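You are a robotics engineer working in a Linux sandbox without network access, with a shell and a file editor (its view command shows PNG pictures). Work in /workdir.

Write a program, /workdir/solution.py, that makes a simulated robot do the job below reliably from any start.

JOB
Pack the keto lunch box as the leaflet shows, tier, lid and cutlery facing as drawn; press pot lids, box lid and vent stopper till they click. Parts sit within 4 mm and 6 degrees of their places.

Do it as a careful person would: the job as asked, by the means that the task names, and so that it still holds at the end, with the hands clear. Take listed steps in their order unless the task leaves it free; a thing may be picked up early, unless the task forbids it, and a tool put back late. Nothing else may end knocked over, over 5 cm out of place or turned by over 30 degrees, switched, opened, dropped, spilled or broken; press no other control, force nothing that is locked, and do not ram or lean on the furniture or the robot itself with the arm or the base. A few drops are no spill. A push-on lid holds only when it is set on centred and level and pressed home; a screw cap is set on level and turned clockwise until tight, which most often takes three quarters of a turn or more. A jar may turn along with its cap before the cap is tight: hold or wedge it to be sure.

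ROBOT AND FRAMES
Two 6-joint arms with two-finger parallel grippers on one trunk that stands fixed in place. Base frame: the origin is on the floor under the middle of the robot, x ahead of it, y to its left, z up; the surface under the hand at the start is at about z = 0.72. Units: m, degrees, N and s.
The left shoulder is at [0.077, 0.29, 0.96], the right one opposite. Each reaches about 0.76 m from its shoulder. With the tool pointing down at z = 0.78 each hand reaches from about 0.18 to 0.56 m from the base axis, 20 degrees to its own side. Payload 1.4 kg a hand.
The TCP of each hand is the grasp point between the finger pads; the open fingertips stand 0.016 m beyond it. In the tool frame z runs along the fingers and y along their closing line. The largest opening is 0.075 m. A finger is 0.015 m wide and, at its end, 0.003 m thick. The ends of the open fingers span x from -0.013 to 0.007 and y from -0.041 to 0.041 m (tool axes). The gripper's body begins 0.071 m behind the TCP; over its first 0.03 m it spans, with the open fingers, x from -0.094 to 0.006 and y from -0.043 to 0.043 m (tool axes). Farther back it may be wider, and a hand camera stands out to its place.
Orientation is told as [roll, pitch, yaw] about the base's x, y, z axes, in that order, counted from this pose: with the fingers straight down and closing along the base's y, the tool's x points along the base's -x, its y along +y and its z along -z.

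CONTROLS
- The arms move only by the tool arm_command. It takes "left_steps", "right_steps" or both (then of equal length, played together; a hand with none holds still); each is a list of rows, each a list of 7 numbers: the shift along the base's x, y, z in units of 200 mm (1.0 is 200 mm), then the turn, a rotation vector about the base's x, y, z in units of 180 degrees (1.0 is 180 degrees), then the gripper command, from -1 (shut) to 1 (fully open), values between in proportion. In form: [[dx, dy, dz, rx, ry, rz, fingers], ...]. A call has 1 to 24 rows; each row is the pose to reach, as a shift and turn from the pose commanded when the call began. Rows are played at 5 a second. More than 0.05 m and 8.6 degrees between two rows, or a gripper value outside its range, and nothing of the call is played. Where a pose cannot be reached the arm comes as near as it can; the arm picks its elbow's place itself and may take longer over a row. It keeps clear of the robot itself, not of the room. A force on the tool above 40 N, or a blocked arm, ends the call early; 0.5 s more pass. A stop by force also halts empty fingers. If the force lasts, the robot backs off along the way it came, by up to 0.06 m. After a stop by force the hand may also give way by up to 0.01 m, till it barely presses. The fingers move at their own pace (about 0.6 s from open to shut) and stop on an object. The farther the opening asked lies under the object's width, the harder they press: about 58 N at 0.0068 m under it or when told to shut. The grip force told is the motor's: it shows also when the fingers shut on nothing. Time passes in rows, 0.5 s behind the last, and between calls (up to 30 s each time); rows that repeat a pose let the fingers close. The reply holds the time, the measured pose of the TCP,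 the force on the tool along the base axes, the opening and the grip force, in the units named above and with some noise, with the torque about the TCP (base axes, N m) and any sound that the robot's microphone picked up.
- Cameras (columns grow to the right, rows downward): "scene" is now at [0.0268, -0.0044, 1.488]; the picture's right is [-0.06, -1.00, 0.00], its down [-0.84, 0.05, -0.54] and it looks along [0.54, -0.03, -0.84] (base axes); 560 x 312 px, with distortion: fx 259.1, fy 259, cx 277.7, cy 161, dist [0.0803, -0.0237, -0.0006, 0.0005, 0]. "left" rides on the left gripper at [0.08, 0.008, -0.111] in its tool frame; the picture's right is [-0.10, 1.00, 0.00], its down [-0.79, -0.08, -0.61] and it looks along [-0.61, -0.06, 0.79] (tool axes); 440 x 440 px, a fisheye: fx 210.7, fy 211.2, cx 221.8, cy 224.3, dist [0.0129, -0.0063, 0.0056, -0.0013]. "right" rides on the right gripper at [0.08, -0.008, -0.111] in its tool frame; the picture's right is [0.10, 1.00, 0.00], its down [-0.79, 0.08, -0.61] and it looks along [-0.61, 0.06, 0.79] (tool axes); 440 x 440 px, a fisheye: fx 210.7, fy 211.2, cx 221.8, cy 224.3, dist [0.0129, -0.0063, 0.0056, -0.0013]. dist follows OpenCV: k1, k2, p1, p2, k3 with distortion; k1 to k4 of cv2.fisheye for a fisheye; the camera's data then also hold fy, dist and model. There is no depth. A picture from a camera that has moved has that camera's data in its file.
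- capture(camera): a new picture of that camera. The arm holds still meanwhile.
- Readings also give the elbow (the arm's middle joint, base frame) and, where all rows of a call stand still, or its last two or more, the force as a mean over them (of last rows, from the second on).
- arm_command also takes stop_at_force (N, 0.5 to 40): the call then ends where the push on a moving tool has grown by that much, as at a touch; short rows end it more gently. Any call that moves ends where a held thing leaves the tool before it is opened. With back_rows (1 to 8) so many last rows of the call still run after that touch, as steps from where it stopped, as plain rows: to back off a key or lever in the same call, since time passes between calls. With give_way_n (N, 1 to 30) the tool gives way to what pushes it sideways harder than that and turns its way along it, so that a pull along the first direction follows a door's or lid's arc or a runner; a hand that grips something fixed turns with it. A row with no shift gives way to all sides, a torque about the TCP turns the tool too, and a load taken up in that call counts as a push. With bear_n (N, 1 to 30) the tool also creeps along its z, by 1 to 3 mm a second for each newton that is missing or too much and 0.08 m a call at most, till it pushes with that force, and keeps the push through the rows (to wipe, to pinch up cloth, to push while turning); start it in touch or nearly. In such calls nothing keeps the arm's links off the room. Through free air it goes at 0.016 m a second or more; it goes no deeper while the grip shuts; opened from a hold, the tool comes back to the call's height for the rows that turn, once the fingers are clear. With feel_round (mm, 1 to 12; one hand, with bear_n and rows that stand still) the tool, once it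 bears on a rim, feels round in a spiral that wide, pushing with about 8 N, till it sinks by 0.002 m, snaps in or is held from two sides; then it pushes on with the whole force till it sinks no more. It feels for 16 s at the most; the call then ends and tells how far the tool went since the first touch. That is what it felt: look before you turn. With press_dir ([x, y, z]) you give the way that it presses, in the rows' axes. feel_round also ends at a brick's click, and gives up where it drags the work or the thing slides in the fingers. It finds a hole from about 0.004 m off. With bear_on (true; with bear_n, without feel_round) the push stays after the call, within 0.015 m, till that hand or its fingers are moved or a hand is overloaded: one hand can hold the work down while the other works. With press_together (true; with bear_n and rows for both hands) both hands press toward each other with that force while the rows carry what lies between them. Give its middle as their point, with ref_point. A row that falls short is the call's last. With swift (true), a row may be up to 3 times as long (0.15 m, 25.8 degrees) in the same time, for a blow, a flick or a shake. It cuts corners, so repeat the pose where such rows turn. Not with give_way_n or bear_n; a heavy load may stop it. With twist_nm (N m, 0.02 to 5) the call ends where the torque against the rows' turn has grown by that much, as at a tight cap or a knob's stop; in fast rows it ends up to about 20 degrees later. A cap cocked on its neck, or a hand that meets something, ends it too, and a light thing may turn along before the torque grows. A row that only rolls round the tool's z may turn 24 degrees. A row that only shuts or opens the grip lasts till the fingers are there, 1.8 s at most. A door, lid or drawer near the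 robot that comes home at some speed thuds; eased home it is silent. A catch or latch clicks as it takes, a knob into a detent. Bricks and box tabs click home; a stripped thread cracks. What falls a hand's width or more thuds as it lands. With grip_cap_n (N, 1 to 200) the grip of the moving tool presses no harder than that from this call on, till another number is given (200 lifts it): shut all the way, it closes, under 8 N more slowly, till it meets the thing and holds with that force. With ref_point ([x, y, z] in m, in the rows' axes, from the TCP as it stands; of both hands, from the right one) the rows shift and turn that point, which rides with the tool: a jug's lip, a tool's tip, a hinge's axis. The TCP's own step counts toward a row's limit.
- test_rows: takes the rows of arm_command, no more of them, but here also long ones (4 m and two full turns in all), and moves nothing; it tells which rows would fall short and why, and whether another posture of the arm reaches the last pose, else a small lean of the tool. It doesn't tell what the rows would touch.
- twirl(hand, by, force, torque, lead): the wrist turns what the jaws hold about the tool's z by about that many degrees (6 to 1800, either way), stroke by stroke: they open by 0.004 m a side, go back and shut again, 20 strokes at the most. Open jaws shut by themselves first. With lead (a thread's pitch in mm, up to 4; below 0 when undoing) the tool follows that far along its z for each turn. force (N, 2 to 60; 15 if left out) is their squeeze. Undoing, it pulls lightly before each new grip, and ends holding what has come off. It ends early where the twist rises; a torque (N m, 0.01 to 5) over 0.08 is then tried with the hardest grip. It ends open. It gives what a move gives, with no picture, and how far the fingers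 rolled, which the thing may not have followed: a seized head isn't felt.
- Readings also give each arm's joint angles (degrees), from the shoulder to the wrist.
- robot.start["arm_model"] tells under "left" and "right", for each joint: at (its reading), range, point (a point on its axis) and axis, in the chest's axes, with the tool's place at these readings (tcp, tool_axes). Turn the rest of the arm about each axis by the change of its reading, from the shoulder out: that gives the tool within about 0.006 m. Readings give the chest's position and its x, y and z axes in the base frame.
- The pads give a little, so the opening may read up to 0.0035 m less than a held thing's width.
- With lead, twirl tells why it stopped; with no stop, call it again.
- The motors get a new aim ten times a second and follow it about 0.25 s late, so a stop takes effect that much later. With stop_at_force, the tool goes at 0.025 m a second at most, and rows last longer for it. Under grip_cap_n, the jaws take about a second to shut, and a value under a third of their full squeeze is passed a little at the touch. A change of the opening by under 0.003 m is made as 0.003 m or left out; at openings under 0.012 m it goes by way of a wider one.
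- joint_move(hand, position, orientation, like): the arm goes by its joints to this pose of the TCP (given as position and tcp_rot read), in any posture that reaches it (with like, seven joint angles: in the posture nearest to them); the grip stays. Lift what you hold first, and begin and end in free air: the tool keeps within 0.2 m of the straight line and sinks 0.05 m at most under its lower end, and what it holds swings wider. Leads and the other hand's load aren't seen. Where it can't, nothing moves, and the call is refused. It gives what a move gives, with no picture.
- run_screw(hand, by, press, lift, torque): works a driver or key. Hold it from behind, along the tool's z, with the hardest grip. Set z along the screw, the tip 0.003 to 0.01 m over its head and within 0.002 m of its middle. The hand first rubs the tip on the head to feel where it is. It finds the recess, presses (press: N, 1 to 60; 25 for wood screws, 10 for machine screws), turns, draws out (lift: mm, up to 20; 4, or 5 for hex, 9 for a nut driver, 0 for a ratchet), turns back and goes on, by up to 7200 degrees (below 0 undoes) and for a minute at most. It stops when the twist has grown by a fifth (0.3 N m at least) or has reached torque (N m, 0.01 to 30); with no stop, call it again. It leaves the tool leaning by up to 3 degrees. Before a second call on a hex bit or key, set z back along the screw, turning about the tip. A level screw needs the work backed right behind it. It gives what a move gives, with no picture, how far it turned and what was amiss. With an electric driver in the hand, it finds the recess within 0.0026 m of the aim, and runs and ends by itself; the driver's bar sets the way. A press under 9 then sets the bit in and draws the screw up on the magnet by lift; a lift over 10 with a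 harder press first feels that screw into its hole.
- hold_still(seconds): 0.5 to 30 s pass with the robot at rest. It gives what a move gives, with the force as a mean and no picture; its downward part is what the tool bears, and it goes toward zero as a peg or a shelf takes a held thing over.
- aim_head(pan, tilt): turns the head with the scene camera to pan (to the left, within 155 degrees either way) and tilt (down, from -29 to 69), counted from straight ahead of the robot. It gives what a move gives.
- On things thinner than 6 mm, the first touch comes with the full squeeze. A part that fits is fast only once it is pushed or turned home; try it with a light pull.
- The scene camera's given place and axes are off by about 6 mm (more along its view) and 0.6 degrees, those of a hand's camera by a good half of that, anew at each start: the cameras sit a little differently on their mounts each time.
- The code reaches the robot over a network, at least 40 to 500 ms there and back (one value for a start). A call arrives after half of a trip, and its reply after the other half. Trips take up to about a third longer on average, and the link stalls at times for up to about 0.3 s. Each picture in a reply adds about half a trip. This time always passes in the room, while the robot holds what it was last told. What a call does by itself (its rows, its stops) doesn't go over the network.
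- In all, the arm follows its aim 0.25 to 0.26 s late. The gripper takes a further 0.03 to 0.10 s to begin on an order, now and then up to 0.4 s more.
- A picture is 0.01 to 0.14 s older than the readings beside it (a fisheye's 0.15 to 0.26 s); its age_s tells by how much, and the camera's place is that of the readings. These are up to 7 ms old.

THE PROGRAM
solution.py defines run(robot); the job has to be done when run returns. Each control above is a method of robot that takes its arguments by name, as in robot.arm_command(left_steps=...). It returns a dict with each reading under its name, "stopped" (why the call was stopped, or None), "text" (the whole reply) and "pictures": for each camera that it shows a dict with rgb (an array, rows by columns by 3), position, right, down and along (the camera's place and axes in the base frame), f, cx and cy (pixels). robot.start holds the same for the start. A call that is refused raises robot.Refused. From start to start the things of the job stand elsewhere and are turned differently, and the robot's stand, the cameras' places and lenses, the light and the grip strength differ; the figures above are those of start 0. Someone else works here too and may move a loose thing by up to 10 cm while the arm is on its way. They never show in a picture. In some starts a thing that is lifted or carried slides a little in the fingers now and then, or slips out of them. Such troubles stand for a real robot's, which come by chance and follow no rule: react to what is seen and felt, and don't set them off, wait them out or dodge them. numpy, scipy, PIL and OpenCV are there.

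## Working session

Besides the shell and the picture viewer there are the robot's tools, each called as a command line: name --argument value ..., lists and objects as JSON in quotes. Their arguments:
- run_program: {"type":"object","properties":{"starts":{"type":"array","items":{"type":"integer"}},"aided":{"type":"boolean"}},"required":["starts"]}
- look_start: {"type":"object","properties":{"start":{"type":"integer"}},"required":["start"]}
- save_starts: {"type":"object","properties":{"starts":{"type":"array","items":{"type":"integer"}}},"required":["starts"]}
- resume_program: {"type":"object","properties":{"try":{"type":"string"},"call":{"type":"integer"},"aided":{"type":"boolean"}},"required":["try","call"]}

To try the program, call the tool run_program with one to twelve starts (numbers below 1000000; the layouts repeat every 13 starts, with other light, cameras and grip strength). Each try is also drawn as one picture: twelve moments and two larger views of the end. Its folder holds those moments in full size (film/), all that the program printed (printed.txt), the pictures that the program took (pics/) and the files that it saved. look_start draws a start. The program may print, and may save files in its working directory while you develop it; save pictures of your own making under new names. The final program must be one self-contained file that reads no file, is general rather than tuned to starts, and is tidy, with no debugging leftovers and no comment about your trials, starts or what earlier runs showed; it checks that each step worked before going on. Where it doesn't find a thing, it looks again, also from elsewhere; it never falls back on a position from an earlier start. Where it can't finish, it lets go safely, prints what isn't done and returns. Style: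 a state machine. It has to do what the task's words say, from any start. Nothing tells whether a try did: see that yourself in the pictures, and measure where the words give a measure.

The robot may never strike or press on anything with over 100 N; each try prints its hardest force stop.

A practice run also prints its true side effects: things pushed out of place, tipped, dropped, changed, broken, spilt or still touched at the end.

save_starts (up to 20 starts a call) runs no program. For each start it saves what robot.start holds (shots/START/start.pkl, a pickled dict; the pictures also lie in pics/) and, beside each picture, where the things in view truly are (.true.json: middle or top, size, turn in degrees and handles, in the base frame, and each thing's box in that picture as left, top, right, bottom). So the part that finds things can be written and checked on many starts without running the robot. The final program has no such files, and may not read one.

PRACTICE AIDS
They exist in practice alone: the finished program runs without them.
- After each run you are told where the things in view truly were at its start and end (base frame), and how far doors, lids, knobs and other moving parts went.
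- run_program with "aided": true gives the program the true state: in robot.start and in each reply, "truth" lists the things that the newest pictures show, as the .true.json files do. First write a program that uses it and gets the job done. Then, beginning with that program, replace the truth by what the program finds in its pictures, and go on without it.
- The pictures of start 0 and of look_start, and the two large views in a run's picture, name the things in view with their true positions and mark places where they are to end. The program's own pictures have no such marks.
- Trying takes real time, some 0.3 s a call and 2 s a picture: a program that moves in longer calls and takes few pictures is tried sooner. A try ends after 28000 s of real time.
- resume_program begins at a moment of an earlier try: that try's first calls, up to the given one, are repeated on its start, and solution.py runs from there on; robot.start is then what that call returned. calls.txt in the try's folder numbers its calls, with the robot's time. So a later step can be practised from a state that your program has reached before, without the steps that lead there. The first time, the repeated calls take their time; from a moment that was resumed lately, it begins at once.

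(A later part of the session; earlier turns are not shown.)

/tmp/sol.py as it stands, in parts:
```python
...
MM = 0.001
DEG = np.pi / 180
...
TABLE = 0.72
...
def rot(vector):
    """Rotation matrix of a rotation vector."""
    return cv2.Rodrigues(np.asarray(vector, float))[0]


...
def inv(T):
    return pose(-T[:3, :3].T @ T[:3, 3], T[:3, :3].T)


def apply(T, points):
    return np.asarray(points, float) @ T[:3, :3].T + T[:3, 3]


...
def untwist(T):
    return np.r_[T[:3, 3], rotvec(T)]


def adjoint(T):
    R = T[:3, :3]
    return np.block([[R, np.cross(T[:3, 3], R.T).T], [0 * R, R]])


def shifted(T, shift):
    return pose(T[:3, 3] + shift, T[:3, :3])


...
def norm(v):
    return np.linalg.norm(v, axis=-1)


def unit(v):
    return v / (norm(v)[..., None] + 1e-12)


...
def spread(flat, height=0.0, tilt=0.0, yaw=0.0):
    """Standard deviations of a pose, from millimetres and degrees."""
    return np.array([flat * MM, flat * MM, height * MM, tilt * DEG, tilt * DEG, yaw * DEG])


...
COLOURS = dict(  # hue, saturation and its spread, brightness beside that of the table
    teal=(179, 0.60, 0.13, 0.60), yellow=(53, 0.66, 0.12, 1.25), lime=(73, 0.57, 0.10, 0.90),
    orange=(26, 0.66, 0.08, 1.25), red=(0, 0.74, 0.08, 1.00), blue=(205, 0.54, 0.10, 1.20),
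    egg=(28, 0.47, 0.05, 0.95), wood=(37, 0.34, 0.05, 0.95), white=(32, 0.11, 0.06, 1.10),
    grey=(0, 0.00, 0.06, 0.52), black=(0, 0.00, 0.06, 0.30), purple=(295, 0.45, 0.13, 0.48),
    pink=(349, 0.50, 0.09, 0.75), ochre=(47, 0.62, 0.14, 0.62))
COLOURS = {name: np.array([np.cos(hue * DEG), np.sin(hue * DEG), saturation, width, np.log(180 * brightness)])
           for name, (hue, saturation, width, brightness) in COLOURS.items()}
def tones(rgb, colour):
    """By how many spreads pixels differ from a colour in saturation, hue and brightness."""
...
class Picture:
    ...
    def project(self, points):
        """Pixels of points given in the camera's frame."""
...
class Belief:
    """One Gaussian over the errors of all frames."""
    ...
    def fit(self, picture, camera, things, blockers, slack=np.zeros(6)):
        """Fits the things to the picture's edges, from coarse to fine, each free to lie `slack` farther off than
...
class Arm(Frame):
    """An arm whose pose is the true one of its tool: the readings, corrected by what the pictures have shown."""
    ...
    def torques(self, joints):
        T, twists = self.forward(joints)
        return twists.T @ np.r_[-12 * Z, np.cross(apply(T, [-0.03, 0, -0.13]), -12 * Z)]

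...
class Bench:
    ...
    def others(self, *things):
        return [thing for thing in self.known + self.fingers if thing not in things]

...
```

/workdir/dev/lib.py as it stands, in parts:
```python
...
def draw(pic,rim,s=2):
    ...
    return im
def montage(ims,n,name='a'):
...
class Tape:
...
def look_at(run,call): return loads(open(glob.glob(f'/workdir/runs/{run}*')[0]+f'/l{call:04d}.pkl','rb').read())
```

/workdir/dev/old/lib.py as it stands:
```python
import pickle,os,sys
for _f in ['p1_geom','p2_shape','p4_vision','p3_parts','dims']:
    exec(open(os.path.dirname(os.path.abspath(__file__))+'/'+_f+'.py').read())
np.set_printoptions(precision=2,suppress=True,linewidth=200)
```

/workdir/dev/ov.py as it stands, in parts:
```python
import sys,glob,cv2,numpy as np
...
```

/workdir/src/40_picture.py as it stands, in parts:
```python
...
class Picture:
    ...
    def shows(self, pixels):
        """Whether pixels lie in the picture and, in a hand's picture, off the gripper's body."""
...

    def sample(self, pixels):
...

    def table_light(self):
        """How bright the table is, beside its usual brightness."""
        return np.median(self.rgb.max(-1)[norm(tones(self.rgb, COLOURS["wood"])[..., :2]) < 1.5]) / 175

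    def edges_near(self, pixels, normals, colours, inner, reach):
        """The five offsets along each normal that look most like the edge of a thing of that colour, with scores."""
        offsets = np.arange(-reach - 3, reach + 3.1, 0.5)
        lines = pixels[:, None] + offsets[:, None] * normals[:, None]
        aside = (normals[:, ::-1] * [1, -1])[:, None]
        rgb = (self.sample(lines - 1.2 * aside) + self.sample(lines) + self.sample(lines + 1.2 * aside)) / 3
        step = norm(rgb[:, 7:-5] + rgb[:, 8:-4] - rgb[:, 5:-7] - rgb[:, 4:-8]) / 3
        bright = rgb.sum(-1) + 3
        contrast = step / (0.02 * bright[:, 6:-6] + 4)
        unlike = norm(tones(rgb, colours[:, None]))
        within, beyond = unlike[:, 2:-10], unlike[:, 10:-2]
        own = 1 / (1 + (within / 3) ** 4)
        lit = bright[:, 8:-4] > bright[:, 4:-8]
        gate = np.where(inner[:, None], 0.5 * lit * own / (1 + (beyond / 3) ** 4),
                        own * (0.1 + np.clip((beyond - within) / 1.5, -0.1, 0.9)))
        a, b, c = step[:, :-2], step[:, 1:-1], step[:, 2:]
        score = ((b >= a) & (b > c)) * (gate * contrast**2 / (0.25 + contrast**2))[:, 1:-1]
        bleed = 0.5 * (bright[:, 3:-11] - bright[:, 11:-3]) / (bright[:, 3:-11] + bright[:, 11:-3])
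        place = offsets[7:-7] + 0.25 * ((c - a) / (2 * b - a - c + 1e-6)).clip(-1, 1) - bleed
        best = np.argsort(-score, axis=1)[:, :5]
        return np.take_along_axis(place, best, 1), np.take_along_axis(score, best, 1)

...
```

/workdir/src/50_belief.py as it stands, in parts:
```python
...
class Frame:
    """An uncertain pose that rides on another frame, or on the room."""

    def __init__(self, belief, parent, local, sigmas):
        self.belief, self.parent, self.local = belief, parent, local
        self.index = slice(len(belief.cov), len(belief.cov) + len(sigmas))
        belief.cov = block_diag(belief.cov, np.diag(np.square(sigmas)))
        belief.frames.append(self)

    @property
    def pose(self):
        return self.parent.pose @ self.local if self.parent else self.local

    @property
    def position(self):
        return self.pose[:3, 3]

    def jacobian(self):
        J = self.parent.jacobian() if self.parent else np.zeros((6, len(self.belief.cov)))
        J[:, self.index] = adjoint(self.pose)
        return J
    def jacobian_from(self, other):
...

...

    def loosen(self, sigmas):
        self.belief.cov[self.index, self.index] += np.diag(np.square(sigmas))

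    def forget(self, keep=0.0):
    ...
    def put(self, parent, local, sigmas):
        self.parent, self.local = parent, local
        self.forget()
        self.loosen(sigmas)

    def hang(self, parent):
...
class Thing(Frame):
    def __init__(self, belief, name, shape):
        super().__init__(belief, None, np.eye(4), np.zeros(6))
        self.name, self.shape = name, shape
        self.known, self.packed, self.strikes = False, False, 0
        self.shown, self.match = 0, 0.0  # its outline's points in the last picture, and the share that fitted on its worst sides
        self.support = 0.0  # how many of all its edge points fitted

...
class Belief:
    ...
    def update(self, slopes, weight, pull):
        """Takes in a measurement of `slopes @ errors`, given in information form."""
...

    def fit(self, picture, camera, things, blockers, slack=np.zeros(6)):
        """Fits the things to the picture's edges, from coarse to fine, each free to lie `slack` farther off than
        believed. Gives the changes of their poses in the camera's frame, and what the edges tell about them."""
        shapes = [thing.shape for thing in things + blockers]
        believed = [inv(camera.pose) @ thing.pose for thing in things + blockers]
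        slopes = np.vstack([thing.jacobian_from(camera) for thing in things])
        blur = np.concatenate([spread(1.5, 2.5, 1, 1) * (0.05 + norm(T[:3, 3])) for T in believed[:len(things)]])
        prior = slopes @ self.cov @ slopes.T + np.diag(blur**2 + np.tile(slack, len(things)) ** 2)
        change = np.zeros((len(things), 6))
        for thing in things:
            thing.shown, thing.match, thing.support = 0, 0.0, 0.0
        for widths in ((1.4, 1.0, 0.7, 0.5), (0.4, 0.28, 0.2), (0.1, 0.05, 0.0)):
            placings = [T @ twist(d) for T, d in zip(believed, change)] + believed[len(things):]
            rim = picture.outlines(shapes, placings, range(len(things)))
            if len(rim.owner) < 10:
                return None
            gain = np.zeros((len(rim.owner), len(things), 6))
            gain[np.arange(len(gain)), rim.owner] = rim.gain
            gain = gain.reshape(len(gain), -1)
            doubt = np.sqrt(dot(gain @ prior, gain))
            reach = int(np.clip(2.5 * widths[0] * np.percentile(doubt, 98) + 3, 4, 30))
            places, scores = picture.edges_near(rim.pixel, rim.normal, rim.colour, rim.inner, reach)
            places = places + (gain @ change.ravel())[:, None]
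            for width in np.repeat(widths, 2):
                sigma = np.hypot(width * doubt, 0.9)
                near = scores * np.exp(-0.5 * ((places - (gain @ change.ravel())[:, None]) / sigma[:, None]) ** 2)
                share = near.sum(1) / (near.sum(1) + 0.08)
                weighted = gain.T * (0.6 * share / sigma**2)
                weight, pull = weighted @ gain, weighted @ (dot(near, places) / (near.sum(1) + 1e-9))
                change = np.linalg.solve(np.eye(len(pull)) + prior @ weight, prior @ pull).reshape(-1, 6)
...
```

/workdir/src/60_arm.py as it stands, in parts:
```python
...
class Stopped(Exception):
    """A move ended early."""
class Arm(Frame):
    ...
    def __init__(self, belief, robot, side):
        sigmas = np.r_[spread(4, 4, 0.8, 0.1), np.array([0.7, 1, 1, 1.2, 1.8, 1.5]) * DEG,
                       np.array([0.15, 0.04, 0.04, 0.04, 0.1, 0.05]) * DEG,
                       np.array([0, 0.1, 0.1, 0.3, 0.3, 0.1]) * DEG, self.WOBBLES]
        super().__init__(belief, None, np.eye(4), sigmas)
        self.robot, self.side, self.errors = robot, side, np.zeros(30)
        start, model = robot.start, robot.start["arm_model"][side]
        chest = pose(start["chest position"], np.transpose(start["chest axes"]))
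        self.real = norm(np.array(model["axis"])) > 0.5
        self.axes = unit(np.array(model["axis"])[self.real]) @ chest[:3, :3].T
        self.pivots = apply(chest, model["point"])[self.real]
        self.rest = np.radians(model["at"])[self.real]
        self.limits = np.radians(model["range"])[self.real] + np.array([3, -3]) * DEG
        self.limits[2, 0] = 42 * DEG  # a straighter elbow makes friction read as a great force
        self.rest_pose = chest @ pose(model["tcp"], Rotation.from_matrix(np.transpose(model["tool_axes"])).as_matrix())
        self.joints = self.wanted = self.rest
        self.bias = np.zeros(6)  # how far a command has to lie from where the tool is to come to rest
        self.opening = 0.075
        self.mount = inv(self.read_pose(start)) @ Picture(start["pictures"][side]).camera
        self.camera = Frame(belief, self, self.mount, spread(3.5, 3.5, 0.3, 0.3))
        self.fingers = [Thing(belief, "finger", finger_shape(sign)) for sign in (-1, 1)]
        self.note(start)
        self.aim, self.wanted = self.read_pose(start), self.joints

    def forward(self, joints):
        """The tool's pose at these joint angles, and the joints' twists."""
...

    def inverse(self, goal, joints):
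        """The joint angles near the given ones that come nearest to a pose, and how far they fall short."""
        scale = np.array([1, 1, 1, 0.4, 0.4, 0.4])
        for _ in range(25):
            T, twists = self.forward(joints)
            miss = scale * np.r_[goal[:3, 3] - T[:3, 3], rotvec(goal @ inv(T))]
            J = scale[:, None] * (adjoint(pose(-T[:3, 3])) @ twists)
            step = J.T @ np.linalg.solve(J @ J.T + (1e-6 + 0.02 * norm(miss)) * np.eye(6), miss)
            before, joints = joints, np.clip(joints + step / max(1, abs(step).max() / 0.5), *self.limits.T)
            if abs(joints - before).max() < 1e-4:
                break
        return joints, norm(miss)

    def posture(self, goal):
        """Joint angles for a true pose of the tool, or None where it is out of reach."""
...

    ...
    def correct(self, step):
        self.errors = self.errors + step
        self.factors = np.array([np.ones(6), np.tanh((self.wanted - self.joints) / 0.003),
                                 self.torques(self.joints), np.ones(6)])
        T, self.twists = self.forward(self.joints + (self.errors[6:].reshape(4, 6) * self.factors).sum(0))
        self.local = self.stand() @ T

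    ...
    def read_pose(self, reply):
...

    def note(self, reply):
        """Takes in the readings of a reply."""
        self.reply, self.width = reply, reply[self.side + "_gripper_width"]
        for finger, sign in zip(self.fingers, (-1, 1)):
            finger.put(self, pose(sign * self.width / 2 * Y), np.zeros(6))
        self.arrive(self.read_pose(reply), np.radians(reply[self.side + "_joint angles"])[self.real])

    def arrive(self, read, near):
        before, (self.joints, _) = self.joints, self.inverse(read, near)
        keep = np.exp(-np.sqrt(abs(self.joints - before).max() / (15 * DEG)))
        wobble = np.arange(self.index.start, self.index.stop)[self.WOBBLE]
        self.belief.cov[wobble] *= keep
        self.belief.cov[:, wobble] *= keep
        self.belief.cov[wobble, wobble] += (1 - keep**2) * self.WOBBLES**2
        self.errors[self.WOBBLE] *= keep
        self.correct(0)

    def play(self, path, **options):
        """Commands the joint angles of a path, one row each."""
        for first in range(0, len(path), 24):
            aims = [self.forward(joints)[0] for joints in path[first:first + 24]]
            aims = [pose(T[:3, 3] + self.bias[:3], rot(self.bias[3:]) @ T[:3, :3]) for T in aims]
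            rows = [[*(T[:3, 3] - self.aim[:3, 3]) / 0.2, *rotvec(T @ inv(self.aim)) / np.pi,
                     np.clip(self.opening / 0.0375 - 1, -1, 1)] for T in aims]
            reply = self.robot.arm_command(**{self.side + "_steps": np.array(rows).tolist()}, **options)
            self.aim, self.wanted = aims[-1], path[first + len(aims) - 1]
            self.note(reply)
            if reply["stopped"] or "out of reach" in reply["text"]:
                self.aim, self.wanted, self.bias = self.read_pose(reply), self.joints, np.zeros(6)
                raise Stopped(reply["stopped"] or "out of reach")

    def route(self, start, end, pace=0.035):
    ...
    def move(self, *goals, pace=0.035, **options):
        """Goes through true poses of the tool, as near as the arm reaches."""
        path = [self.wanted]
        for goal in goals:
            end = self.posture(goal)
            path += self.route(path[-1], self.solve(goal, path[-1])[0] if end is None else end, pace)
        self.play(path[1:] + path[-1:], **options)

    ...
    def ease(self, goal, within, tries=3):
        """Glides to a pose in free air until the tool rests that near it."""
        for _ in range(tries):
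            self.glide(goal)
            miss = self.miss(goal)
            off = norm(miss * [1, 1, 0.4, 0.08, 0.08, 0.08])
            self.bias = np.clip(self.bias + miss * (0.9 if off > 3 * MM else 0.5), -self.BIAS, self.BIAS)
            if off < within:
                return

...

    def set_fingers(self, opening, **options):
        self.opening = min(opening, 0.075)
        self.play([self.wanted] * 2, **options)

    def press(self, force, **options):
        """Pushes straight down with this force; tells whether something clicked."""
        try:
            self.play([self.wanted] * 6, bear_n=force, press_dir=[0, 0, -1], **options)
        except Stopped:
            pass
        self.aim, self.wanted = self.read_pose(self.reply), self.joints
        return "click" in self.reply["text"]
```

```bash
cd /workdir && for s in 2 3; do echo == $s; grep -v "^    [a-z ]* True\|^  look #[0-9]* cam\[[^|]*$" runs/014_start$s/log.txt | sed -n 25,110p | cut -c1-230 | grep -v glide; done
```

```text
== 2
release 0 box #35 t=120 real=231
check 0 box #39 t=129 real=241
  look #40 cam[-0.4 -0.5 -1.4] | box 163 0.68 d[-0.7  0.6  1.3][-0.3  0.1 -0.1] | off[-0.   3.5  1.3][-0.3  0.1 -0.5]
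next_step 3 box #40 t=129 real=243
plan 3 pot #40 t=129 real=243
  grasp right lean 16 yaw -12 -> 5 [ 568.3 -386.2  766.2] [ 349.6 -290.2  762. ]
approach 3 pot #40 t=129 real=247
  look #42 cam[ 0.7 -0.6 -0.1] | pot 71 0.86 d[-0. -0. -0.][-0.  0.  0.] | err[ 9.1  7.5 -0.3] tilt 0.0/0
pick 3 pot #42 t=138 real=256
  look #44 cam[ 0.1  0.3 -0.4] | pot 71 0.05 d[-0.1  0.  -0. ][ 0. -0.  0.] | err[36.9 18.6 -0.3] tilt 0.0/0
next_step 3 pot #44 t=144 real=263
plan 3 pot #44 t=144 real=263
  grasp right lean 16 yaw -12 -> 6 [ 568.1 -386.3  766.1] [ 349.7 -290.2  761.8]
approach 3 pot #44 t=144 real=268
  look #46 cam[ 0.6 -0.1 -0.1] | pot 71 0.78 d[-28.  -12.   -0.2][-0.  0.  0.] | err[ 9.   6.6 -0.5] tilt 0.0/0
next_step 3 pot #46 t=151 real=274
plan 3 pot #46 t=151 real=274
  grasp right lean 12 yaw -24 -> 6 [ 540.9 -398.4  766. ] [ 350.4 -290.1  761.9]
approach 3 pot #46 t=151 real=279
  look #48 cam[ 0.9  0.8 -0.1] | pot 71 0.74 d[-0.1  0.  -0. ][ 0.   0.1 -0. ] | err[ 8.9  6.6 -0.5] tilt 0.2/0
pick 3 pot #48 t=158 real=284
  look #50 cam[-0.  -0.4 -0.2] | pot 71 0.70 d[-0.1 -0.   0.1][-0.  0.  0.] | err[ 8.9  6.6 -0.5] tilt 0.2/0
    #52 {'grip_cap_n': 12} [] w 0.0426 g 12.2 F [8.0, -1.2, 0.4]
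  look #54 cam[-0.3  0.1 -1. ] | pot 42 0.38 d[-0.5 -0.4  0.1][ 0.  0. -0.] | err[ 9.3  7.2 -0.3] tilt 0.2/0
carry 3 pot #55 t=177 real=309
  look #57 cam[-0.1 -1.   0. ] | pot 57 0.43 d[-2.5  0.7  4. ][ 1.1  1.9 -0. ] | err[6.6 7.5 4.2] tilt 4.1/2 | off[ 105.6 -181.4   90.2][  2.2   3.1 -29.5]
  look #59 cam[-0.9 -1.2 -0.1] | box 104 0.91 d[-1.  -0.1  0.5][-0.1 -0.1 -0.2] | pot 49 0.60 d[ 0.  -0.  -0.1][ 0.  0. -0.] | err[6.  6.4 3.8] tilt 1.1/1 | off[-3.  -2.1 93.1][ 0.   0.8 -0.4]
align 3 pot #59 t=183 real=320
  look #62 cam[-1.   0.5 -0.2] | box 72 0.76 d[-0.4  0.  -0.2][ 0.1  0.  -0.1] | pot 49 0.50 d[ 0. -0.  0.][-0.   0.  -0.1] | err[6.5 6.2 4. ] tilt 0.4/2 | off[-0.2  0.4 13.3][ 0.1 -0.1  0.2]
lower 3 pot #62 t=195 real=335
  look #64 cam[ 0.  -0.7 -0.3] | box 52 0.92 d[-0.1 -0.  -0. ][ 0.1  0.  -0. ] | pot 46 0.40 d[ 0. -0.  0.][-0. -0. -0.] | err[6.8 5.9 3.5] tilt 0.3/0 | off[ 0.8 -0.7  3.9][ 0.1 -0.2  0.1]
release 3 pot #64 t=201 real=345
check 3 pot #68 t=210 real=352
  look #69 cam[ 0.2 -0.2 -0.4] | box 116 0.79 d[-0.1  0.1  0. ][-0. -0. -0.] | pot 55 0.75 d[ 1.3 -0.2 -0.3][ 0.   0.2 -0. ] | err[ 7.8  6.3 -0.7] tilt 0.4/0 | off[ 1.7 -0.8 -0.3][0.  0.2 0. ]
  truth [0.345, -0.295, 0.744] [0.724, 0.764] -58.0 0
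next_step 4 pot #69 t=210 real=354
plan 4 pot #69 t=210 real=354
  grasp right lean 20 yaw -24 -> 5 [ 568.4 -462.7  766.1] [ 277.4 -288.   762.3]
approach 4 pot #69 t=210 real=358
  look #71 cam[ 0.7  1.1 -0.2] | pot 71 0.86 d[-0.1  0.   0. ][-0.  0. -0.] | err[ 9.8  6.7 -0.2] tilt 0.0/0
pick 4 pot #71 t=219 real=367
  look #74 cam[ 0.6  1.1 -1.1] | pot 70 0.82 d[-0.  0. -0.][-0.  0. -0.] | err[ 9.7  6.7 -0.2] tilt 0.1/0
    #77 {'grip_cap_n': 12} [] w 0.0433 g 2.2 F [6.3, -0.8, 0.4]
  look #78 cam[ 0.3 -0.3 -0.3] | pot 51 0.60 d[-0.   0.1  0. ][-0.  0. -0.] | err[ 9.7  6.8 -0.2] tilt 0.1/0
carry 4 pot #79 t=244 real=390
  look #81 cam[0.1 0.  0.1] | pot 52 0.64 d[-2.3  0.   3.4][-0.1 -0.9  0. ] | err[7.5 7.5 3.7] tilt 1.3/0 | off[ 161.9 -288.1   84.2][  0.7   0.7 -28.9]
  look #83 cam[ 0.   0.3 -0.2] | box 166 0.80 d[-0.   0.1  0. ][ 0. -0.  0.] | pot 50 0.60 d[-0.  0.  0.][-0.  0. -0.] | err[6.2 5.5 2.4] tilt 0.5/3 | off[ 3.2 -4.7 95.4][-0.6 -0.5 -0.2]
align 4 pot #83 t=251 real=401
    #85 {} ["right hand out of reach, approached as far as the arm can: row 9 (row 9: the arm would meet the robot's body; short by 0.012 m and 2.0 degrees)"] w 0.042 g 9.7 F [1.2, 0.1, 1.1]
recover 4 pot #85 t=259 real=411
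finish 4 pot #85 t=259 real=411
== 3
release 0 box #36 t=123 real=239
check 0 box #40 t=133 real=249
  look #41 cam[-0.1  0.6 -1.7] | box 161 0.80 d[-2.   1.3  1.3][-0.1  0.3  0.1] | off[-1.4  2.   1.3][-0.1  0.3 -0.3]
next_step 1 box #41 t=133 real=251
plan 1 cradle #41 t=133 real=251
  grasp right lean 0 yaw 0 -> -90 [ 492.5 -288.2  767.9] [ 302.1 -440.8  763.8]
approach 1 cradle #41 t=133 real=251
  look #43 cam[1.5 0.5 0.4] | cradle 154 0.69 d[-0.1  0.   0.1][0. 0. 0.] | err[16.4 -8.2 -0.7] tilt 0.0/0
pick 1 cradle #43 t=139 real=257
  look #45 cam[ 0.4  1.1 -0.3] | cradle 146 0.73 d[-0.1 -0.1  0.1][0. 0. 0.] | err[16.3 -8.3 -0.6] tilt 0.0/0
    #47 {'grip_cap_n': 200} [] w 0.0051 g 54.3 F [0.1, 0.0, 0.9]
  look #48 cam[-0.1 -0.3 -0.7] | cradle 128 0.73 d[-0.3  0.2  0.2][ 0. -0. -0.] | err[16.  -8.1 -0.5] tilt 0.1/0
carry 1 cradle #49 t=159 real=281
  look #51 cam[1.3 0.3 0.2] | cradle 128 0.73 d[-0.   0.   0.1][ 0. -0.  0.] | err[15.1 -7.6  0.7] tilt 1.2/1 | off[-152.1  182.5   82.2][-1.1  0.6 90.3]
  look #53 cam[ 0.8  1.6 -0.5] | box 89 0.86 d[ 0.4 -0.3  0.1][-0.1  0.4 -0.4] | cradle 128 0.74 d[-0.2 -0.   0.3][-0.  -0.1 -0. ] | err[15.6 -9.1  1.2] tilt 1.1/1 | off[-6.2 -0.1 91. ][-0.8 -0.1  1.7]
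align 1 cradle #53 t=166 real=293
  look #58 cam[-0.3  0.2 -0.4] | box 58 0.87 d[-0.2  0.   0.1][-0.  -0.2 -0. ] | cradle 128 0.74 d[-0.  -0.  -0.1][-0.   0.1 -0. ] | err[ 15.2 -10.5  -0.9] tilt 1.0/1 | off[-0.6 -1.   5.8][-0.2  0.4  0.2]
lower 1 cradle #58 t=189 real=328
  look #60 cam[-0.1  0.7 -0.4] | box 54 0.89 d[-0.1  0.  -0. ][ 0.  -0.1  0. ] | cradle 128 0.73 d[ 0.  -0.  -0.1][-0.  0. -0.] | err[ 15.  -10.2  -0.6] tilt 0.4/0 | off[1.5 0.9 0.2][-0.  -0.1 -0. ]
release 1 cradle #60 t=195 real=340
check 1 cradle #64 t=205 real=348
  look #65 cam[ 0.1 -0.8 -0.1] | box 118 0.76 d[-0.   0.1  0.3][ 0.  -0.1 -0. ] | cradle 152 0.77 d[-0.5  0.7  0.6][-0.  -0.2 -0. ] | err[ 15.3 -10.3   0.1] tilt 0.3/0 | off[1.7 1.1 0.6][-0.  -0.2 -0.2]
  truth [0.288, -0.43, 0.748] [0.724, 0.772] -91.0 0
next_step 5 cradle #65 t=205 real=350
plan 5 egg #65 t=205 real=350
  grasp right lean 20 yaw 0 -> -7 [ 575.2 -326.4  760.4] [ 337.8 -440.6  756.8]
approach 5 egg #65 t=205 real=355
  look #68 cam[ 0.3  0.  -0.6] | egg 32 0.92 d[ 0.1 -0.1 -0. ][ 0. -0.  0.] | err[16.8 -8.5 -0.5] tilt 0.0/0
pick 5 egg #68 t=217 real=366
  look #71 cam[ 0.3  2.1 -0.3] | egg 36 0.91 d[-0. -0.  0.][-0.  0. -0.] | err[16.8 -8.5 -0.5] tilt 0.0/0
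    #75 {'grip_cap_n': 5} [] w 0.049 g 0.5 F [-6.6, 2.0, -0.2]
  look #76 cam[ 0.   1.1 -0.9] | egg 37 0.77 d[-0.3 -0.1  0.1][0. 0. 0.] | err[16.6 -8.7 -0.4] tilt 0.0/0
carry 5 egg #77 t=248 real=397
  look #79 cam[ 0.4  0.7 -0.7] | egg 27 0.62 d[-1.   2.6  0.6][-0.3  0.  -0. ] | err[15.5 -9.3  1.2] tilt 2.2/2 | off[213.5 141.   82.1][-0.5  1.8  6.7]
  look #81 cam[-0.  -0.1 -0.6] | box 144 0.71 d[-0.1  0.   0.3][-0.1 -0.1 -0. ] | egg 30 0.75 d[-0.1 -0.   0.1][-0. -0. -0.] | err[15.9 -9.8  2.5] tilt 1.2/1 | off[-0.8  0.4 91.4][ 0.4  0.8 -0.1]
align 5 egg #81 t=254 real=407
  look #85 cam[-0.1  0.6 -0.6] | box 97 0.71 d[-0.1  0.   0. ][-0.1 -0.1 -0.1] | egg 17 0.54 d[-0.1 -0.   0.1][ 0. -0.  0.] | err[ 14.9 -10.4   1.2] tilt 0.7/1 | off[-1.   0.7 10. ][0.2 0.3 0.4]
lower 5 egg #85 t=271 real=430
  look #87 cam[-0.   0.3 -0.1] | box 77 0.66 d[-0.1  0.  -0. ][-0. -0. -0.] | egg 16 0.43 d[-0. -0.  0.][-0.  0.  0.] | err[ 15.2 -10.4   1.4] tilt 0.6/1 | off[-0.4 -0.4  0.2][-0.1  0.2 -0.4]
release 5 egg #87 t=278 real=442
check 5 egg #91 t=287 real=453
  look #92 cam[ 0.2  1.4 -0.6] | box 168 0.79 d[-0.1  0.   0.1][ 0. -0.  0.] | egg 26 0.92 d[-0.   0.2  0.1][-0.  0. -0.] | err[15.6 -9.6  1.5] tilt 0.4/1 | off[-0.1  0.3  0.1][-0.   0.  -0.3]
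  truth [0.324, -0.43, 0.753] [0.725, 0.782] -97.0 1
next_step 6 egg #92 t=287 real=455
plan 6 egg #92 t=287 real=455
  grasp right lean 12 yaw 12 -> -7 [ 576.2 -250.4  760.5] [ 267.5 -439.1  757.8]
approach 6 egg #92 t=287 real=459
  look #94 cam[ 0.6  0.1 -0. ] | egg 28 0.92 d[0. 0. 0.][ 0. -0.  0.] | err[16.4 -8.4 -0.5] tilt 0.0/0
pick 6 egg #94 t=298 real=471
  look #96 cam[ 0.2  0.1 -0.7] | egg 30 0.92 d[0. 0. 0.][-0. -0.  0.] | err[16.4 -8.4 -0.5] tilt 0.0/0
    #100 {'grip_cap_n': 5} [] w 0.0478 g 0.1 F [5.7, 0.3, -2.0]
  look #102 cam[-0.5  2.6 -0.5] | egg 35 0.76 d[-0.   0.2  0. ][-0.  0. -0.] | err[16.3 -8.2 -0.5] tilt 0.0/0
carry 6 egg #103 t=329 real=504
  look #105 cam[ 0.6  0.7 -0.1] | egg 25 0.74 d[-0. -0.  0.][-0. -0. -0.] | err[16.6 -8.4  0.2] tilt 1.6/2 | off[228.  277.2  82.5][-0.2  1.3 18.8]
  look #107 cam[0.3 0.3 0.1] | box 170 0.90 d[-0.  -0.   0.1][ 0. -0.  0.] | egg 25 0.70 d[-0. -0.  0.][-0. -0. -0.] | err[16.1 -9.4  1.6] tilt 1.2/1 | off[ 0.3  0.7 89.6][ 0.2  1.  -0.1]
align 6 egg #107 t=336 real=517
    #109 {} ["right hand out of reach, approached as far as the arm can: row 9 (row 9: the arm would meet the robot's body; short by 0.012 m and 3.0 degrees)"] w 0.0413 g 6.3 F [2.2, 0.1, -0.3]
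recover 6 egg #109 t=345 real=527
finish 6 egg #109 t=345 real=527
```

```bash
cd /workdir && python3 dev/ov.py 014_start3 17 25 28 33 36 41 && echo ok
```

```text
ok
```

View /workdir/v/a.png

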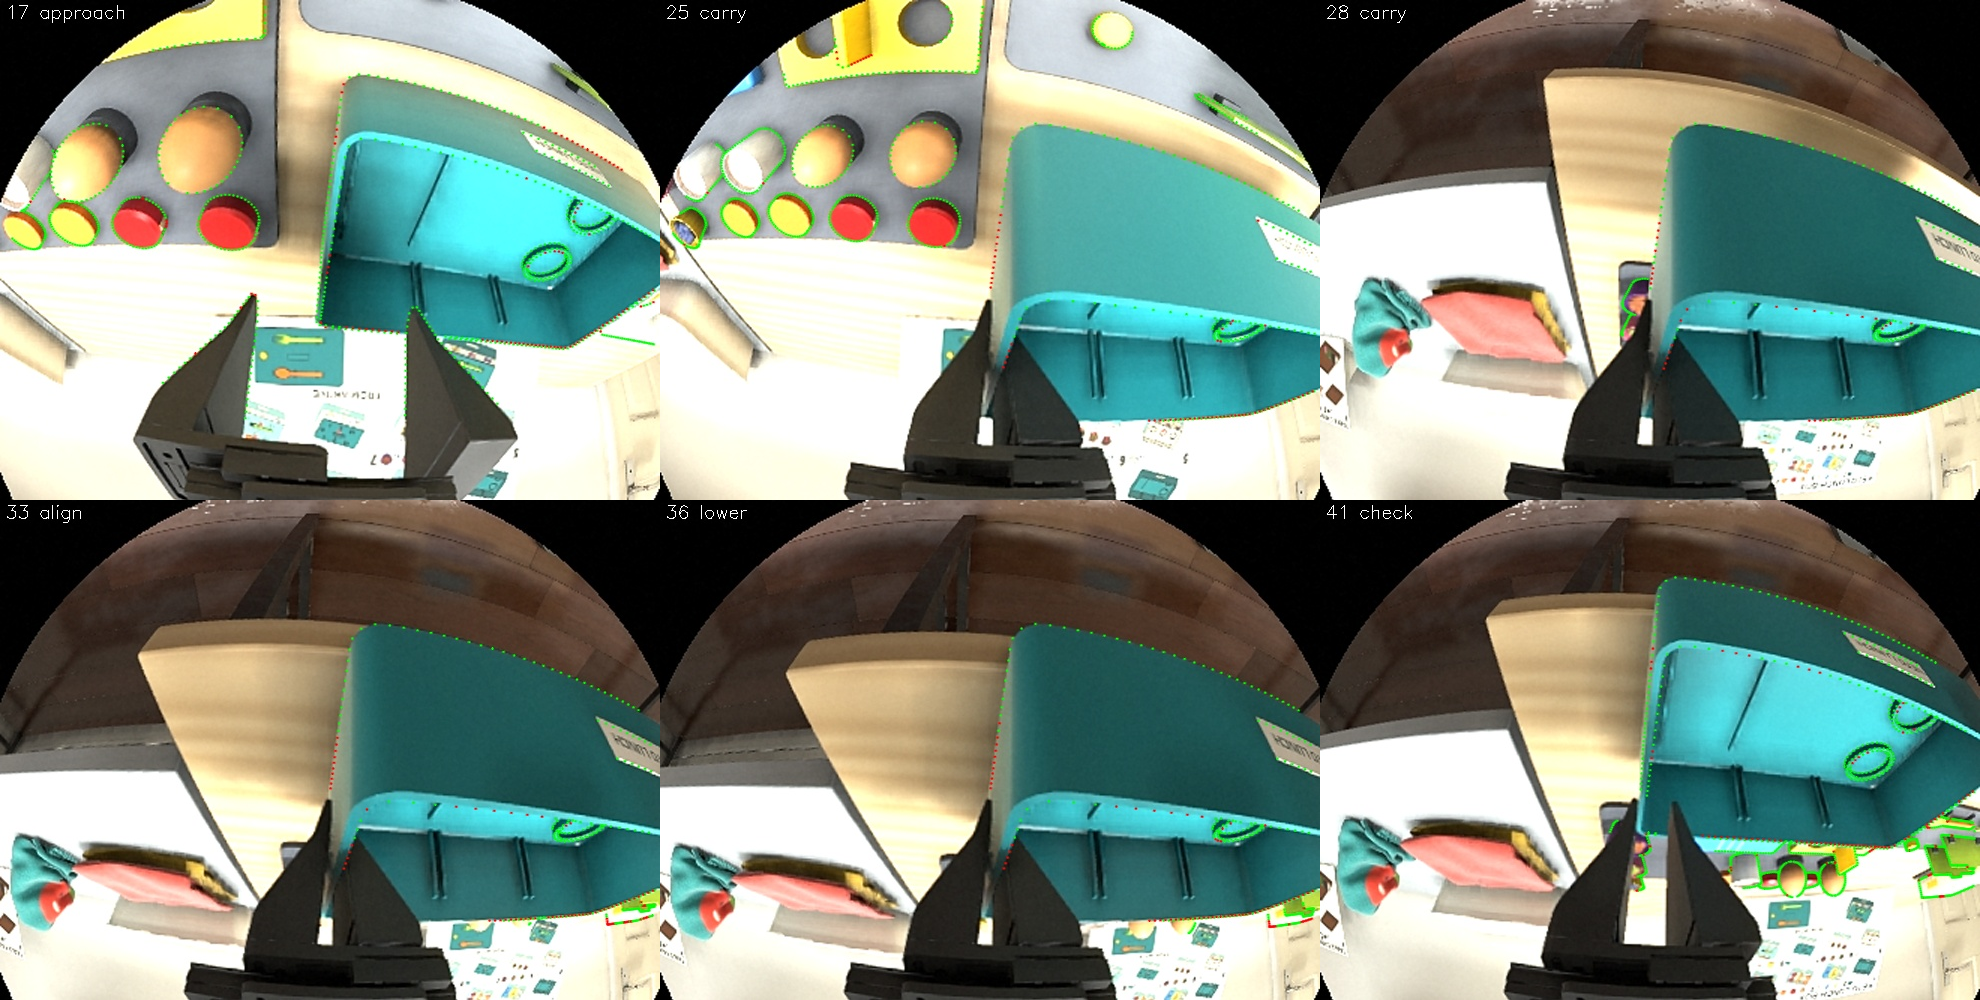

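```bash
cd /workdir && cat > dev/t11.py <<'E'
from lib import *
ims=[]
for run,call in [('014_start0',77),('014_start0',80),('014_start0',82),('014_start2',54),('014_start2',57),('014_start2',59),('014_start3',76),('014_start3',87)]:
    J,state,truth=look_at(run,call); b=J.bench; t=J.thing
    f=b.belief.fit(b.picture,b.camera,[t],b.others(t))
    f.rim.share=f.share
    c=b.picture.project(apply(inv(b.camera.pose)@t.pose,t.shape.middle)).astype(int)
    im=draw(b.picture,f.rim,4); ims.append(im[(c[1]-55)*4:(c[1]+55)*4,(c[0]-55)*4:(c[0]+55)*4])
    print(run,call,t.shown,t.match,b.light, tones(b.picture.rgb[c[1],c[0]],t.shape.colour))
montage(ims,4)
E
cd dev && python3 t11.py
```

```text
014_start0 77 23 0.5051125662137885 {'scene': np.float32(0.98285717), 'right': np.float32(1.2342857), 'left': np.float32(0.83428574)} [ 0.82  0.41 -2.5 ]
014_start0 80 36 0.6736932939363652 {'scene': np.float32(0.98285717), 'right': np.float32(1.2342857), 'left': np.float32(0.83428574)} [ 0.51  0.58 -1.92]
014_start0 82 36 0.6001408794160732 {'scene': np.float32(0.98285717), 'right': np.float32(1.2342857), 'left': np.float32(0.83428574)} [ 0.37  0.42 -0.88]
014_start2 54 42 0.3784709030585338 {'scene': np.float32(0.93142855), 'right': np.float32(1.2628572), 'left': np.float32(1.1542857)} [ 2.54 -1.03 -1.09]
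014_start2 57 48 0.47758550759286206 {'scene': np.float32(0.93142855), 'right': np.float32(1.2628572), 'left': np.float32(1.1542857)} [ 2.34 -1.14 -0.6 ]
014_start2 59 49 0.6019455868679928 {'scene': np.float32(0.93142855), 'right': np.float32(1.2628572), 'left': np.float32(1.1542857)} [ 3.26 -1.41 -2.59]
014_start3 76 37 0.7743439848693277 {'scene': np.float32(1.3028572), 'right': np.float32(0.79714286), 'left': np.float32(1.3542857)} [-0.19 -0.09  0.07]
014_start3 87 16 0.4324737973905138 {'scene': np.float32(1.3028572), 'right': np.float32(0.79714286), 'left': np.float32(1.3542857)} [ 0.08  0.28 -2.25]
```

View /workdir/v/a.png

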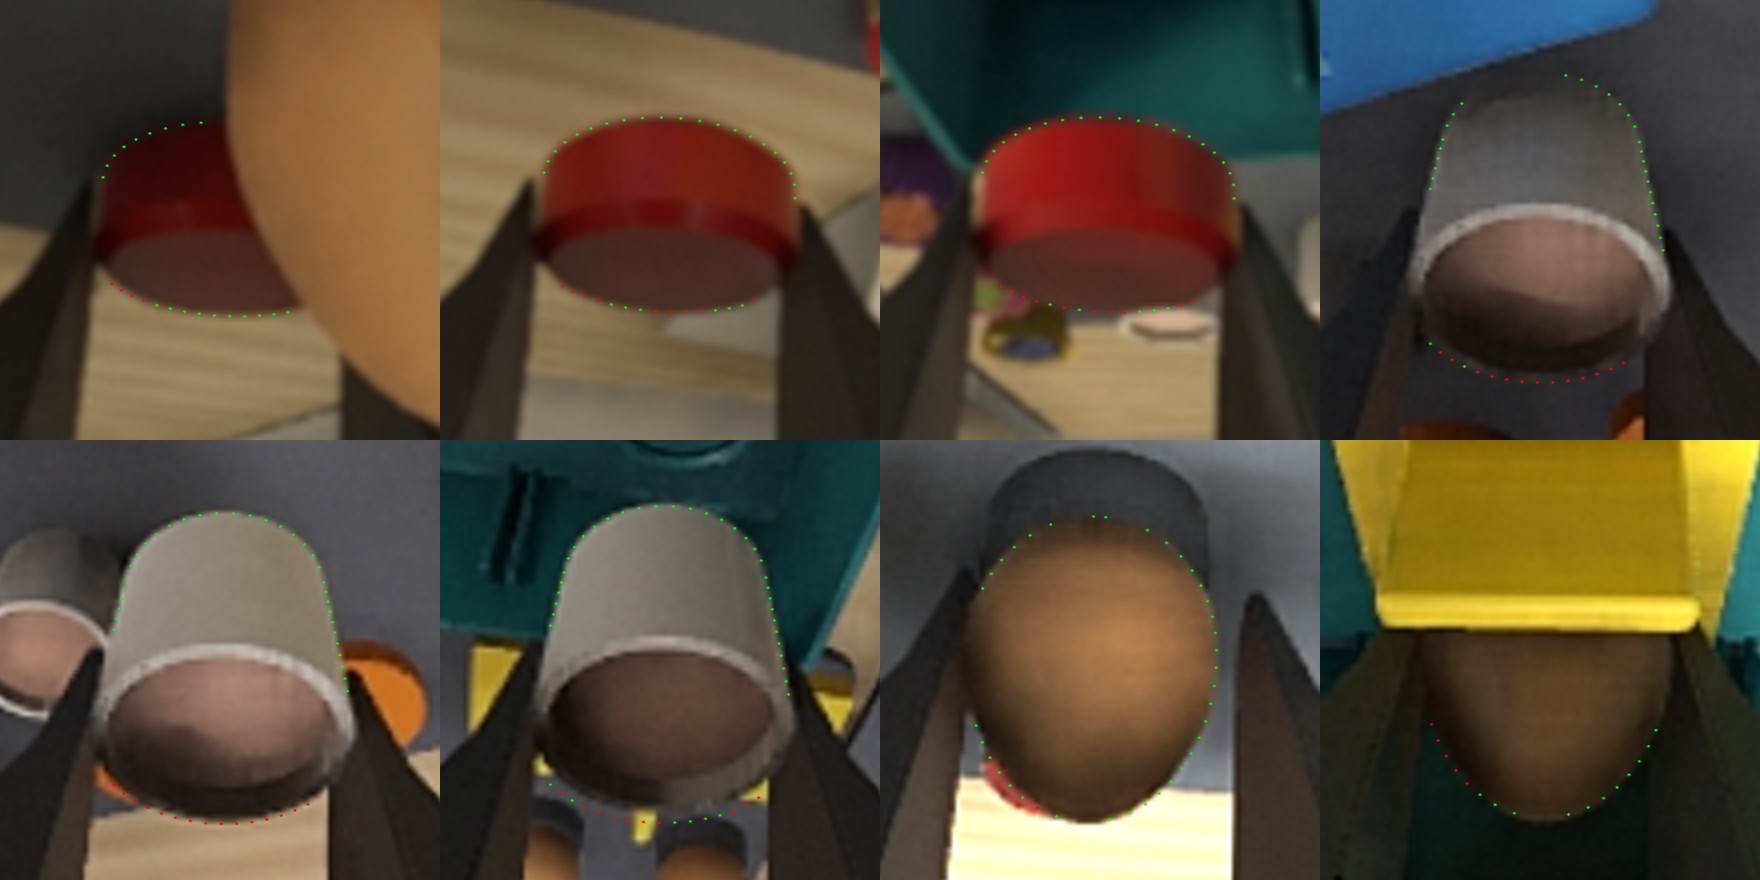

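```bash
cd /workdir && cp -r src /tmp/src_bak1 && python3 - <<'E'
import re
def sub(f,a,b,n=1):
    s=open(f).read(); assert s.count(a)>=1,(f,a); open(f,'w').write(s.replace(a,b) if n==0 else s.replace(a,b,n))
A='src/60_arm.py'
sub(A,"np.array([3, -3]) * DEG","np.array([7, -7]) * DEG")
sub(A,"self.joints = self.wanted = self.rest\n","self.joints = self.wanted = self.ordered = self.rest\n")
sub(A,"        self.aim, self.wanted = self.read_pose(start), self.joints\n","        self.stay()\n")
sub(A,"def inverse(self, goal, joints):","def inverse(self, goal, joints, excess=0.0):")
sub(A,"        scale = np.array([1, 1, 1, 0.4, 0.4, 0.4])\n","        scale, limits = np.array([1, 1, 1, 0.4, 0.4, 0.4]), self.limits + [-excess, excess]\n")
sub(A,"abs(step).max() / 0.5), *self.limits.T)","abs(step).max() / 0.5), *limits.T)")
sub(A,"np.tanh((self.wanted - self.joints) / 0.003)","np.tanh((self.ordered - self.joints) / 0.003)")
sub(A,"self.inverse(read, near)\n","self.inverse(read, near, 1)\n")
sub(A,"""        self.reply, self.width = reply, reply[self.side + "_gripper_width"]
""","""        self.reply = reply
        self.width, self.squeeze = reply[self.side + "_gripper_width"], reply[self.side + "_finger_force"]
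""")
sub(A,"""            self.note(reply)
            if reply["stopped"] or "out of reach" in reply["text"]:
                self.aim, self.wanted, self.bias = self.read_pose(reply), self.joints, np.zeros(6)
                raise Stopped(reply["stopped"] or "out of reach")
""","""            self.ordered = self.inverse(self.aim, self.wanted, 1)[0]
            self.note(reply)
            if reply["stopped"] or "out of reach" in reply["text"]:
                self.stay()
                raise Stopped(reply["stopped"] or "out of reach")

    def stay(self):
        \"\"\"Takes the pose that the tool has got to for the commanded one.\"\"\"
        self.aim, self.wanted, self.bias = self.read_pose(self.reply), self.joints, np.zeros(6)
""")
sub(A,"""        \"\"\"Goes through true poses of the tool, as near as the arm reaches.\"\"\"
        path = [self.wanted]
        for goal in goals:
            end = self.posture(goal)
""","""        \"\"\"Goes through true poses of the tool, each drawn toward the shoulder where it lies out of reach.\"\"\"
        path = [self.wanted]
        for goal in goals:
            inward = unit((self.pivots[0] - goal[:3, 3]) * [1, 1, 0])
            postures = (self.posture(shifted(goal, far * inward)) for far in np.arange(0, 0.08, 0.008))
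            end = next((joints for joints in postures if joints is not None), None)
""")
sub(A,"miss * (0.9 if off > 3 * MM else 0.5)","miss * (0.85 if off > 5 * MM else 0.5)")
sub(A,"""    def set_fingers(self, opening, **options):
        self.opening = min(opening, 0.075)
        self.play([self.wanted] * 2, **options)
""","""    def open(self, opening):
        self.opening = min(opening, 0.075)
        self.play([self.wanted] * 3)

    def shut(self, force):
        \"\"\"Shuts the fingers till they hold with that force.\"\"\"
        self.opening = 0
        for _ in range(5):
            before = self.width
            self.play([self.wanted] * 6, grip_cap_n=force)
            if self.squeeze > 0.7 * min(force, 50) and (force > 20 or abs(self.width - before) < 0.5 * MM):
                return

    def leeway(self, joints):
        \"\"\"How far the hand's camera stays off the robot's body at these joint angles.\"\"\"
        x, y, z = apply(self.forward(joints)[0], self.mount[:3, 3])
        return max(x - 0.19, z - 0.867, abs(y) - 0.45)
""")
sub(A,"""        self.aim, self.wanted = self.read_pose(self.reply), self.joints
        return""","""        self.stay()
        return""")

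P='src/40_picture.py'
sub(P,"""        return np.median(self.rgb.max(-1)[norm(tones(self.rgb, COLOURS["wood"])[..., :2]) < 1.5]) / 175
""","""        points = apply(inv(self.camera), np.mgrid[0.25:0.7:60j, -0.6:0.55:150j, TABLE:TABLE:1j].reshape(3, -1).T)
        pixels = self.project(points)
        rgb = self.sample(pixels[None, self.shows(pixels) & (points[:, 2] > 0)])
        return np.percentile(rgb.max(-1)[norm(tones(rgb, COLOURS["wood"])[..., :2]) < 2.5], 70) / 185
""")
sub(P,"def edges_near(self, pixels, normals, colours, inner, reach):","def edges_near(self, rim, shaded, reach):")
sub(P,"""        \"\"\"The five offsets along each normal that look most like the edge of a thing of that colour, with scores.\"\"\"
""","""        \"\"\"The five offsets along each of a rim's normals that look most like the edge of a thing of that colour,
        with scores. In the hand's shade any edge counts a little.\"\"\"
""")
sub(P,"pixels[:, None] + offsets[:, None] * normals[:, None]","rim.pixel[:, None] + offsets[:, None] * rim.normal[:, None]")
sub(P,"(normals[:, ::-1] * [1, -1])","(rim.normal[:, ::-1] * [1, -1])")
sub(P,"tones(rgb, colours[:, None])","tones(rgb, rim.colour[:, None])")
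sub(P,"np.where(inner[:, None], 0.5","np.where(rim.inner[:, None], 0.5")
sub(P,"""-0.1, 0.9)))
""","""-0.1, 0.9)))
        gate = np.maximum(gate, 0.25 * (shaded & ~rim.inner)[:, None])
""")

B='src/50_belief.py'
sub(B,"""    def loosen(self, sigmas):
        self.belief.cov[self.index, self.index] += np.diag(np.square(sigmas))
""","""    def loosen(self, variance):
        self.belief.cov[self.index, self.index] += variance
""")
sub(B,"        self.loosen(sigmas)\n","        self.loosen(np.diag(np.square(sigmas)))\n")
sub(B,"""        self.known, self.packed, self.strikes = False, False, 0
        self.shown, self.match = 0, 0.0  # its outline's points in the last picture, and the share that fitted on its worst sides
""","""        self.known, self.packed, self.held, self.strikes = False, False, False, 0
        self.shown = 0  # its outline's points in the last picture
        self.match = 0.0  # the share of them that fitted, on its worst sides
""")
sub(B,"""    @property
    def missed(self):
        return self.shown >= 10 and self.match <= 0.35
""","""    def variance(self, flat, height=0.0, tilt=0.0, yaw=0.0):
        \"\"\"The variance of a move about the thing's middle, given in millimetres and degrees.\"\"\"
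        turns = np.array([1, 1, self.shape.period > 0]) * min(1, 0.08 / self.shape.reach)
        root = adjoint(pose(self.shape.middle)) * spread(flat, height, tilt, yaw) * np.r_[1, 1, 1, turns]
        return root @ root.T
""")
sub(B,"blockers, slack=np.zeros(6)):","blockers, slack=np.zeros((6, 6))):",0)
sub(B,"np.diag(blur**2 + np.tile(slack, len(things)) ** 2)","np.diag(blur**2) + np.kron(np.eye(len(things)), slack)")
sub(B,"picture.edges_near(rim.pixel, rim.normal, rim.colour, rim.inner, reach)","picture.edges_near(rim, np.array([thing.held for thing in things])[rim.owner], reach)")
sub(B,"""from coarse to fine, each free to lie `slack` farther off than
        believed.""","""from coarse to fine, each with `slack` added to its pose's
        variance.""")
sub(B,"""    def fit(self""","""    def tie(self, frame, other, local, sigmas):
        \"\"\"Takes in that a pose riding on one frame is that of another, to within these deviations.\"\"\"
        slopes = adjoint(inv(local)) @ frame.jacobian_from(other)
        weight = np.diag(1 / np.square(sigmas))
        self.update(slopes, weight, weight @ untwist(inv(frame.pose @ local) @ other.pose))

    def fit(self""")
E
sed -n 60,100p src/50_belief.py
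```

```text
    def __init__(self, belief, name, shape):
        super().__init__(belief, None, np.eye(4), np.zeros(6))
        self.name, self.shape = name, shape
        self.known, self.packed, self.held, self.strikes = False, False, False, 0
        self.shown = 0  # its outline's points in the last picture
        self.match = 0.0  # the share of them that fitted, on its worst sides
        self.support = 0.0  # how many of all its edge points fitted

    @property
    def seen(self):
        return self.shown >= 10 and self.match > 0.35

    def variance(self, flat, height=0.0, tilt=0.0, yaw=0.0):
        """The variance of a move about the thing's middle, given in millimetres and degrees."""
        turns = np.array([1, 1, self.shape.period > 0]) * min(1, 0.08 / self.shape.reach)
        root = adjoint(pose(self.shape.middle)) * spread(flat, height, tilt, yaw) * np.r_[1, 1, 1, turns]
        return root @ root.T


class Belief:
    """One Gaussian over the errors of all frames."""

    def __init__(self):
        self.frames, self.cov = [], np.zeros((0, 0))

    def update(self, slopes, weight, pull):
        """Takes in a measurement of `slopes @ errors`, given in information form."""
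        shared = self.cov @ slopes.T
        gain = shared @ np.linalg.inv(np.eye(len(pull)) + weight @ slopes @ shared)
        step = gain @ pull
        for frame in self.frames:
            frame.correct(step[frame.index])
        self.cov = self.cov - gain @ weight @ shared.T
        self.cov = (self.cov + self.cov.T) / 2

    def tie(self, frame, other, local, sigmas):
        """Takes in that a pose riding on one frame is that of another, to within these deviations."""
        slopes = adjoint(inv(local)) @ frame.jacobian_from(other)
        weight = np.diag(1 / np.square(sigmas))
        self.update(slopes, weight, weight @ untwist(inv(frame.pose @ local) @ other.pose))
```

```bash
cd /workdir && cat > dev/t12.py <<'E'
from lib import *
D=[]
for run in ['012_start1','012_start3','012_start4','012_start6','012_start7','012_start8','012_start9','012_start10']:
    tp=Tape(run); arms={h:Arm(Belief(),tp,h) for h in('left','right')}
    for name,k,rep in tp.tape:
        if name!='arm_command': continue
        h='left' if 'left_steps' in k else 'right'; a=arms[h]; r=np.array(k[h+'_steps'][-1])
        a.aim=pose(a.aim[:3,3]+r[:3]*.2,rot(r[3:6]*np.pi)@a.aim[:3,:3]); a.note(rep); q=a.inverse(a.aim,a.joints,1)[0]
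        T,tw=a.forward(a.joints); F=np.array(rep[h+'_force']); M=np.array(rep[h+'_ft_torque'])
        D.append(np.r_[q-a.joints,tw.T@np.r_[F,M+np.cross(T[:3,3],F)],a.torques(a.joints),int(run[9:])])
D=np.array(D); print(len(D))
for j in range(6):
    A=np.c_[D[:,j],D[:,12+j],np.ones(len(D))]; c=np.linalg.lstsq(A,D[:,6+j],rcond=None)[0]; print(j,c,(D[:,6+j]-A@c).std(),D[:,6+j].std(),np.degrees(D[:,j].std()))
print(tp.tape[0][2]['text'])
E
cd dev && python3 t12.py
```

```text
72
0 [-35.55  -0.     0.02] 0.22426444756448255 0.27087994330948184 0.24484222415288356
1 [36.29  0.06 -0.15] 0.4516702003348978 0.6508361383926284 0.7015237957654183
2 [-66.98   2.3   -7.27] 1.1146579356782578 1.4750166970517136 0.6657052325845434
3 [37.78  3.82 -0.25] 1.0037461767801978 1.1665148791325297 0.4296277284706443
4 [-10.14   1.39   0.08] 0.11977045443782242 0.13821122679775844 0.4166087314268599
5 [-5.18 -5.38 -0.04] 0.06908179247001425 0.07758487774659974 0.41838503832128454
t: 3.6
left_position: [0.249, 0.47, 0.979]
left_tcp_rot: [-0.2, 0.9, 0.0]
left_force: [0.3, -2.1, -1.3]
left_ft_torque: [0.07, 0.06, 0.09]
left_gripper_width: 0.075
left_finger_force: 0.1
left_joint angles: [-35.9, 4.3, 0.0, 100.5, 76.0, 90.4, -35.9]
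left_elbow: [0.0921, 0.3229, 1.2231]
right_position: [0.3052, -0.5509, 0.9523]
right_tcp_rot: [-0.6, -0.5, -0.2]
right_force: [-0.6, -0.1, 0.3]
right_ft_torque: [0.0, -0.02, 0.0]
right_gripper_width: 0.075
right_finger_force: 0.1
right_joint angles: [-40.9, 24.1, 0.0, 81.5, 73.7, 90.1, -40.7]
right_elbow: [0.1569, -0.3838, 1.2012]
left joints allow a turn about the tool's z of: [80.0, -160.0]
chest position: [0.0, 0.0, 0.9601]
chest axes: [[1.0, 0.0, 0.0], [0.0, 1.0, 0.0], [0.0, 0.0, 1.0]]
head pan, tilt: [-4.3, 58.5]
```

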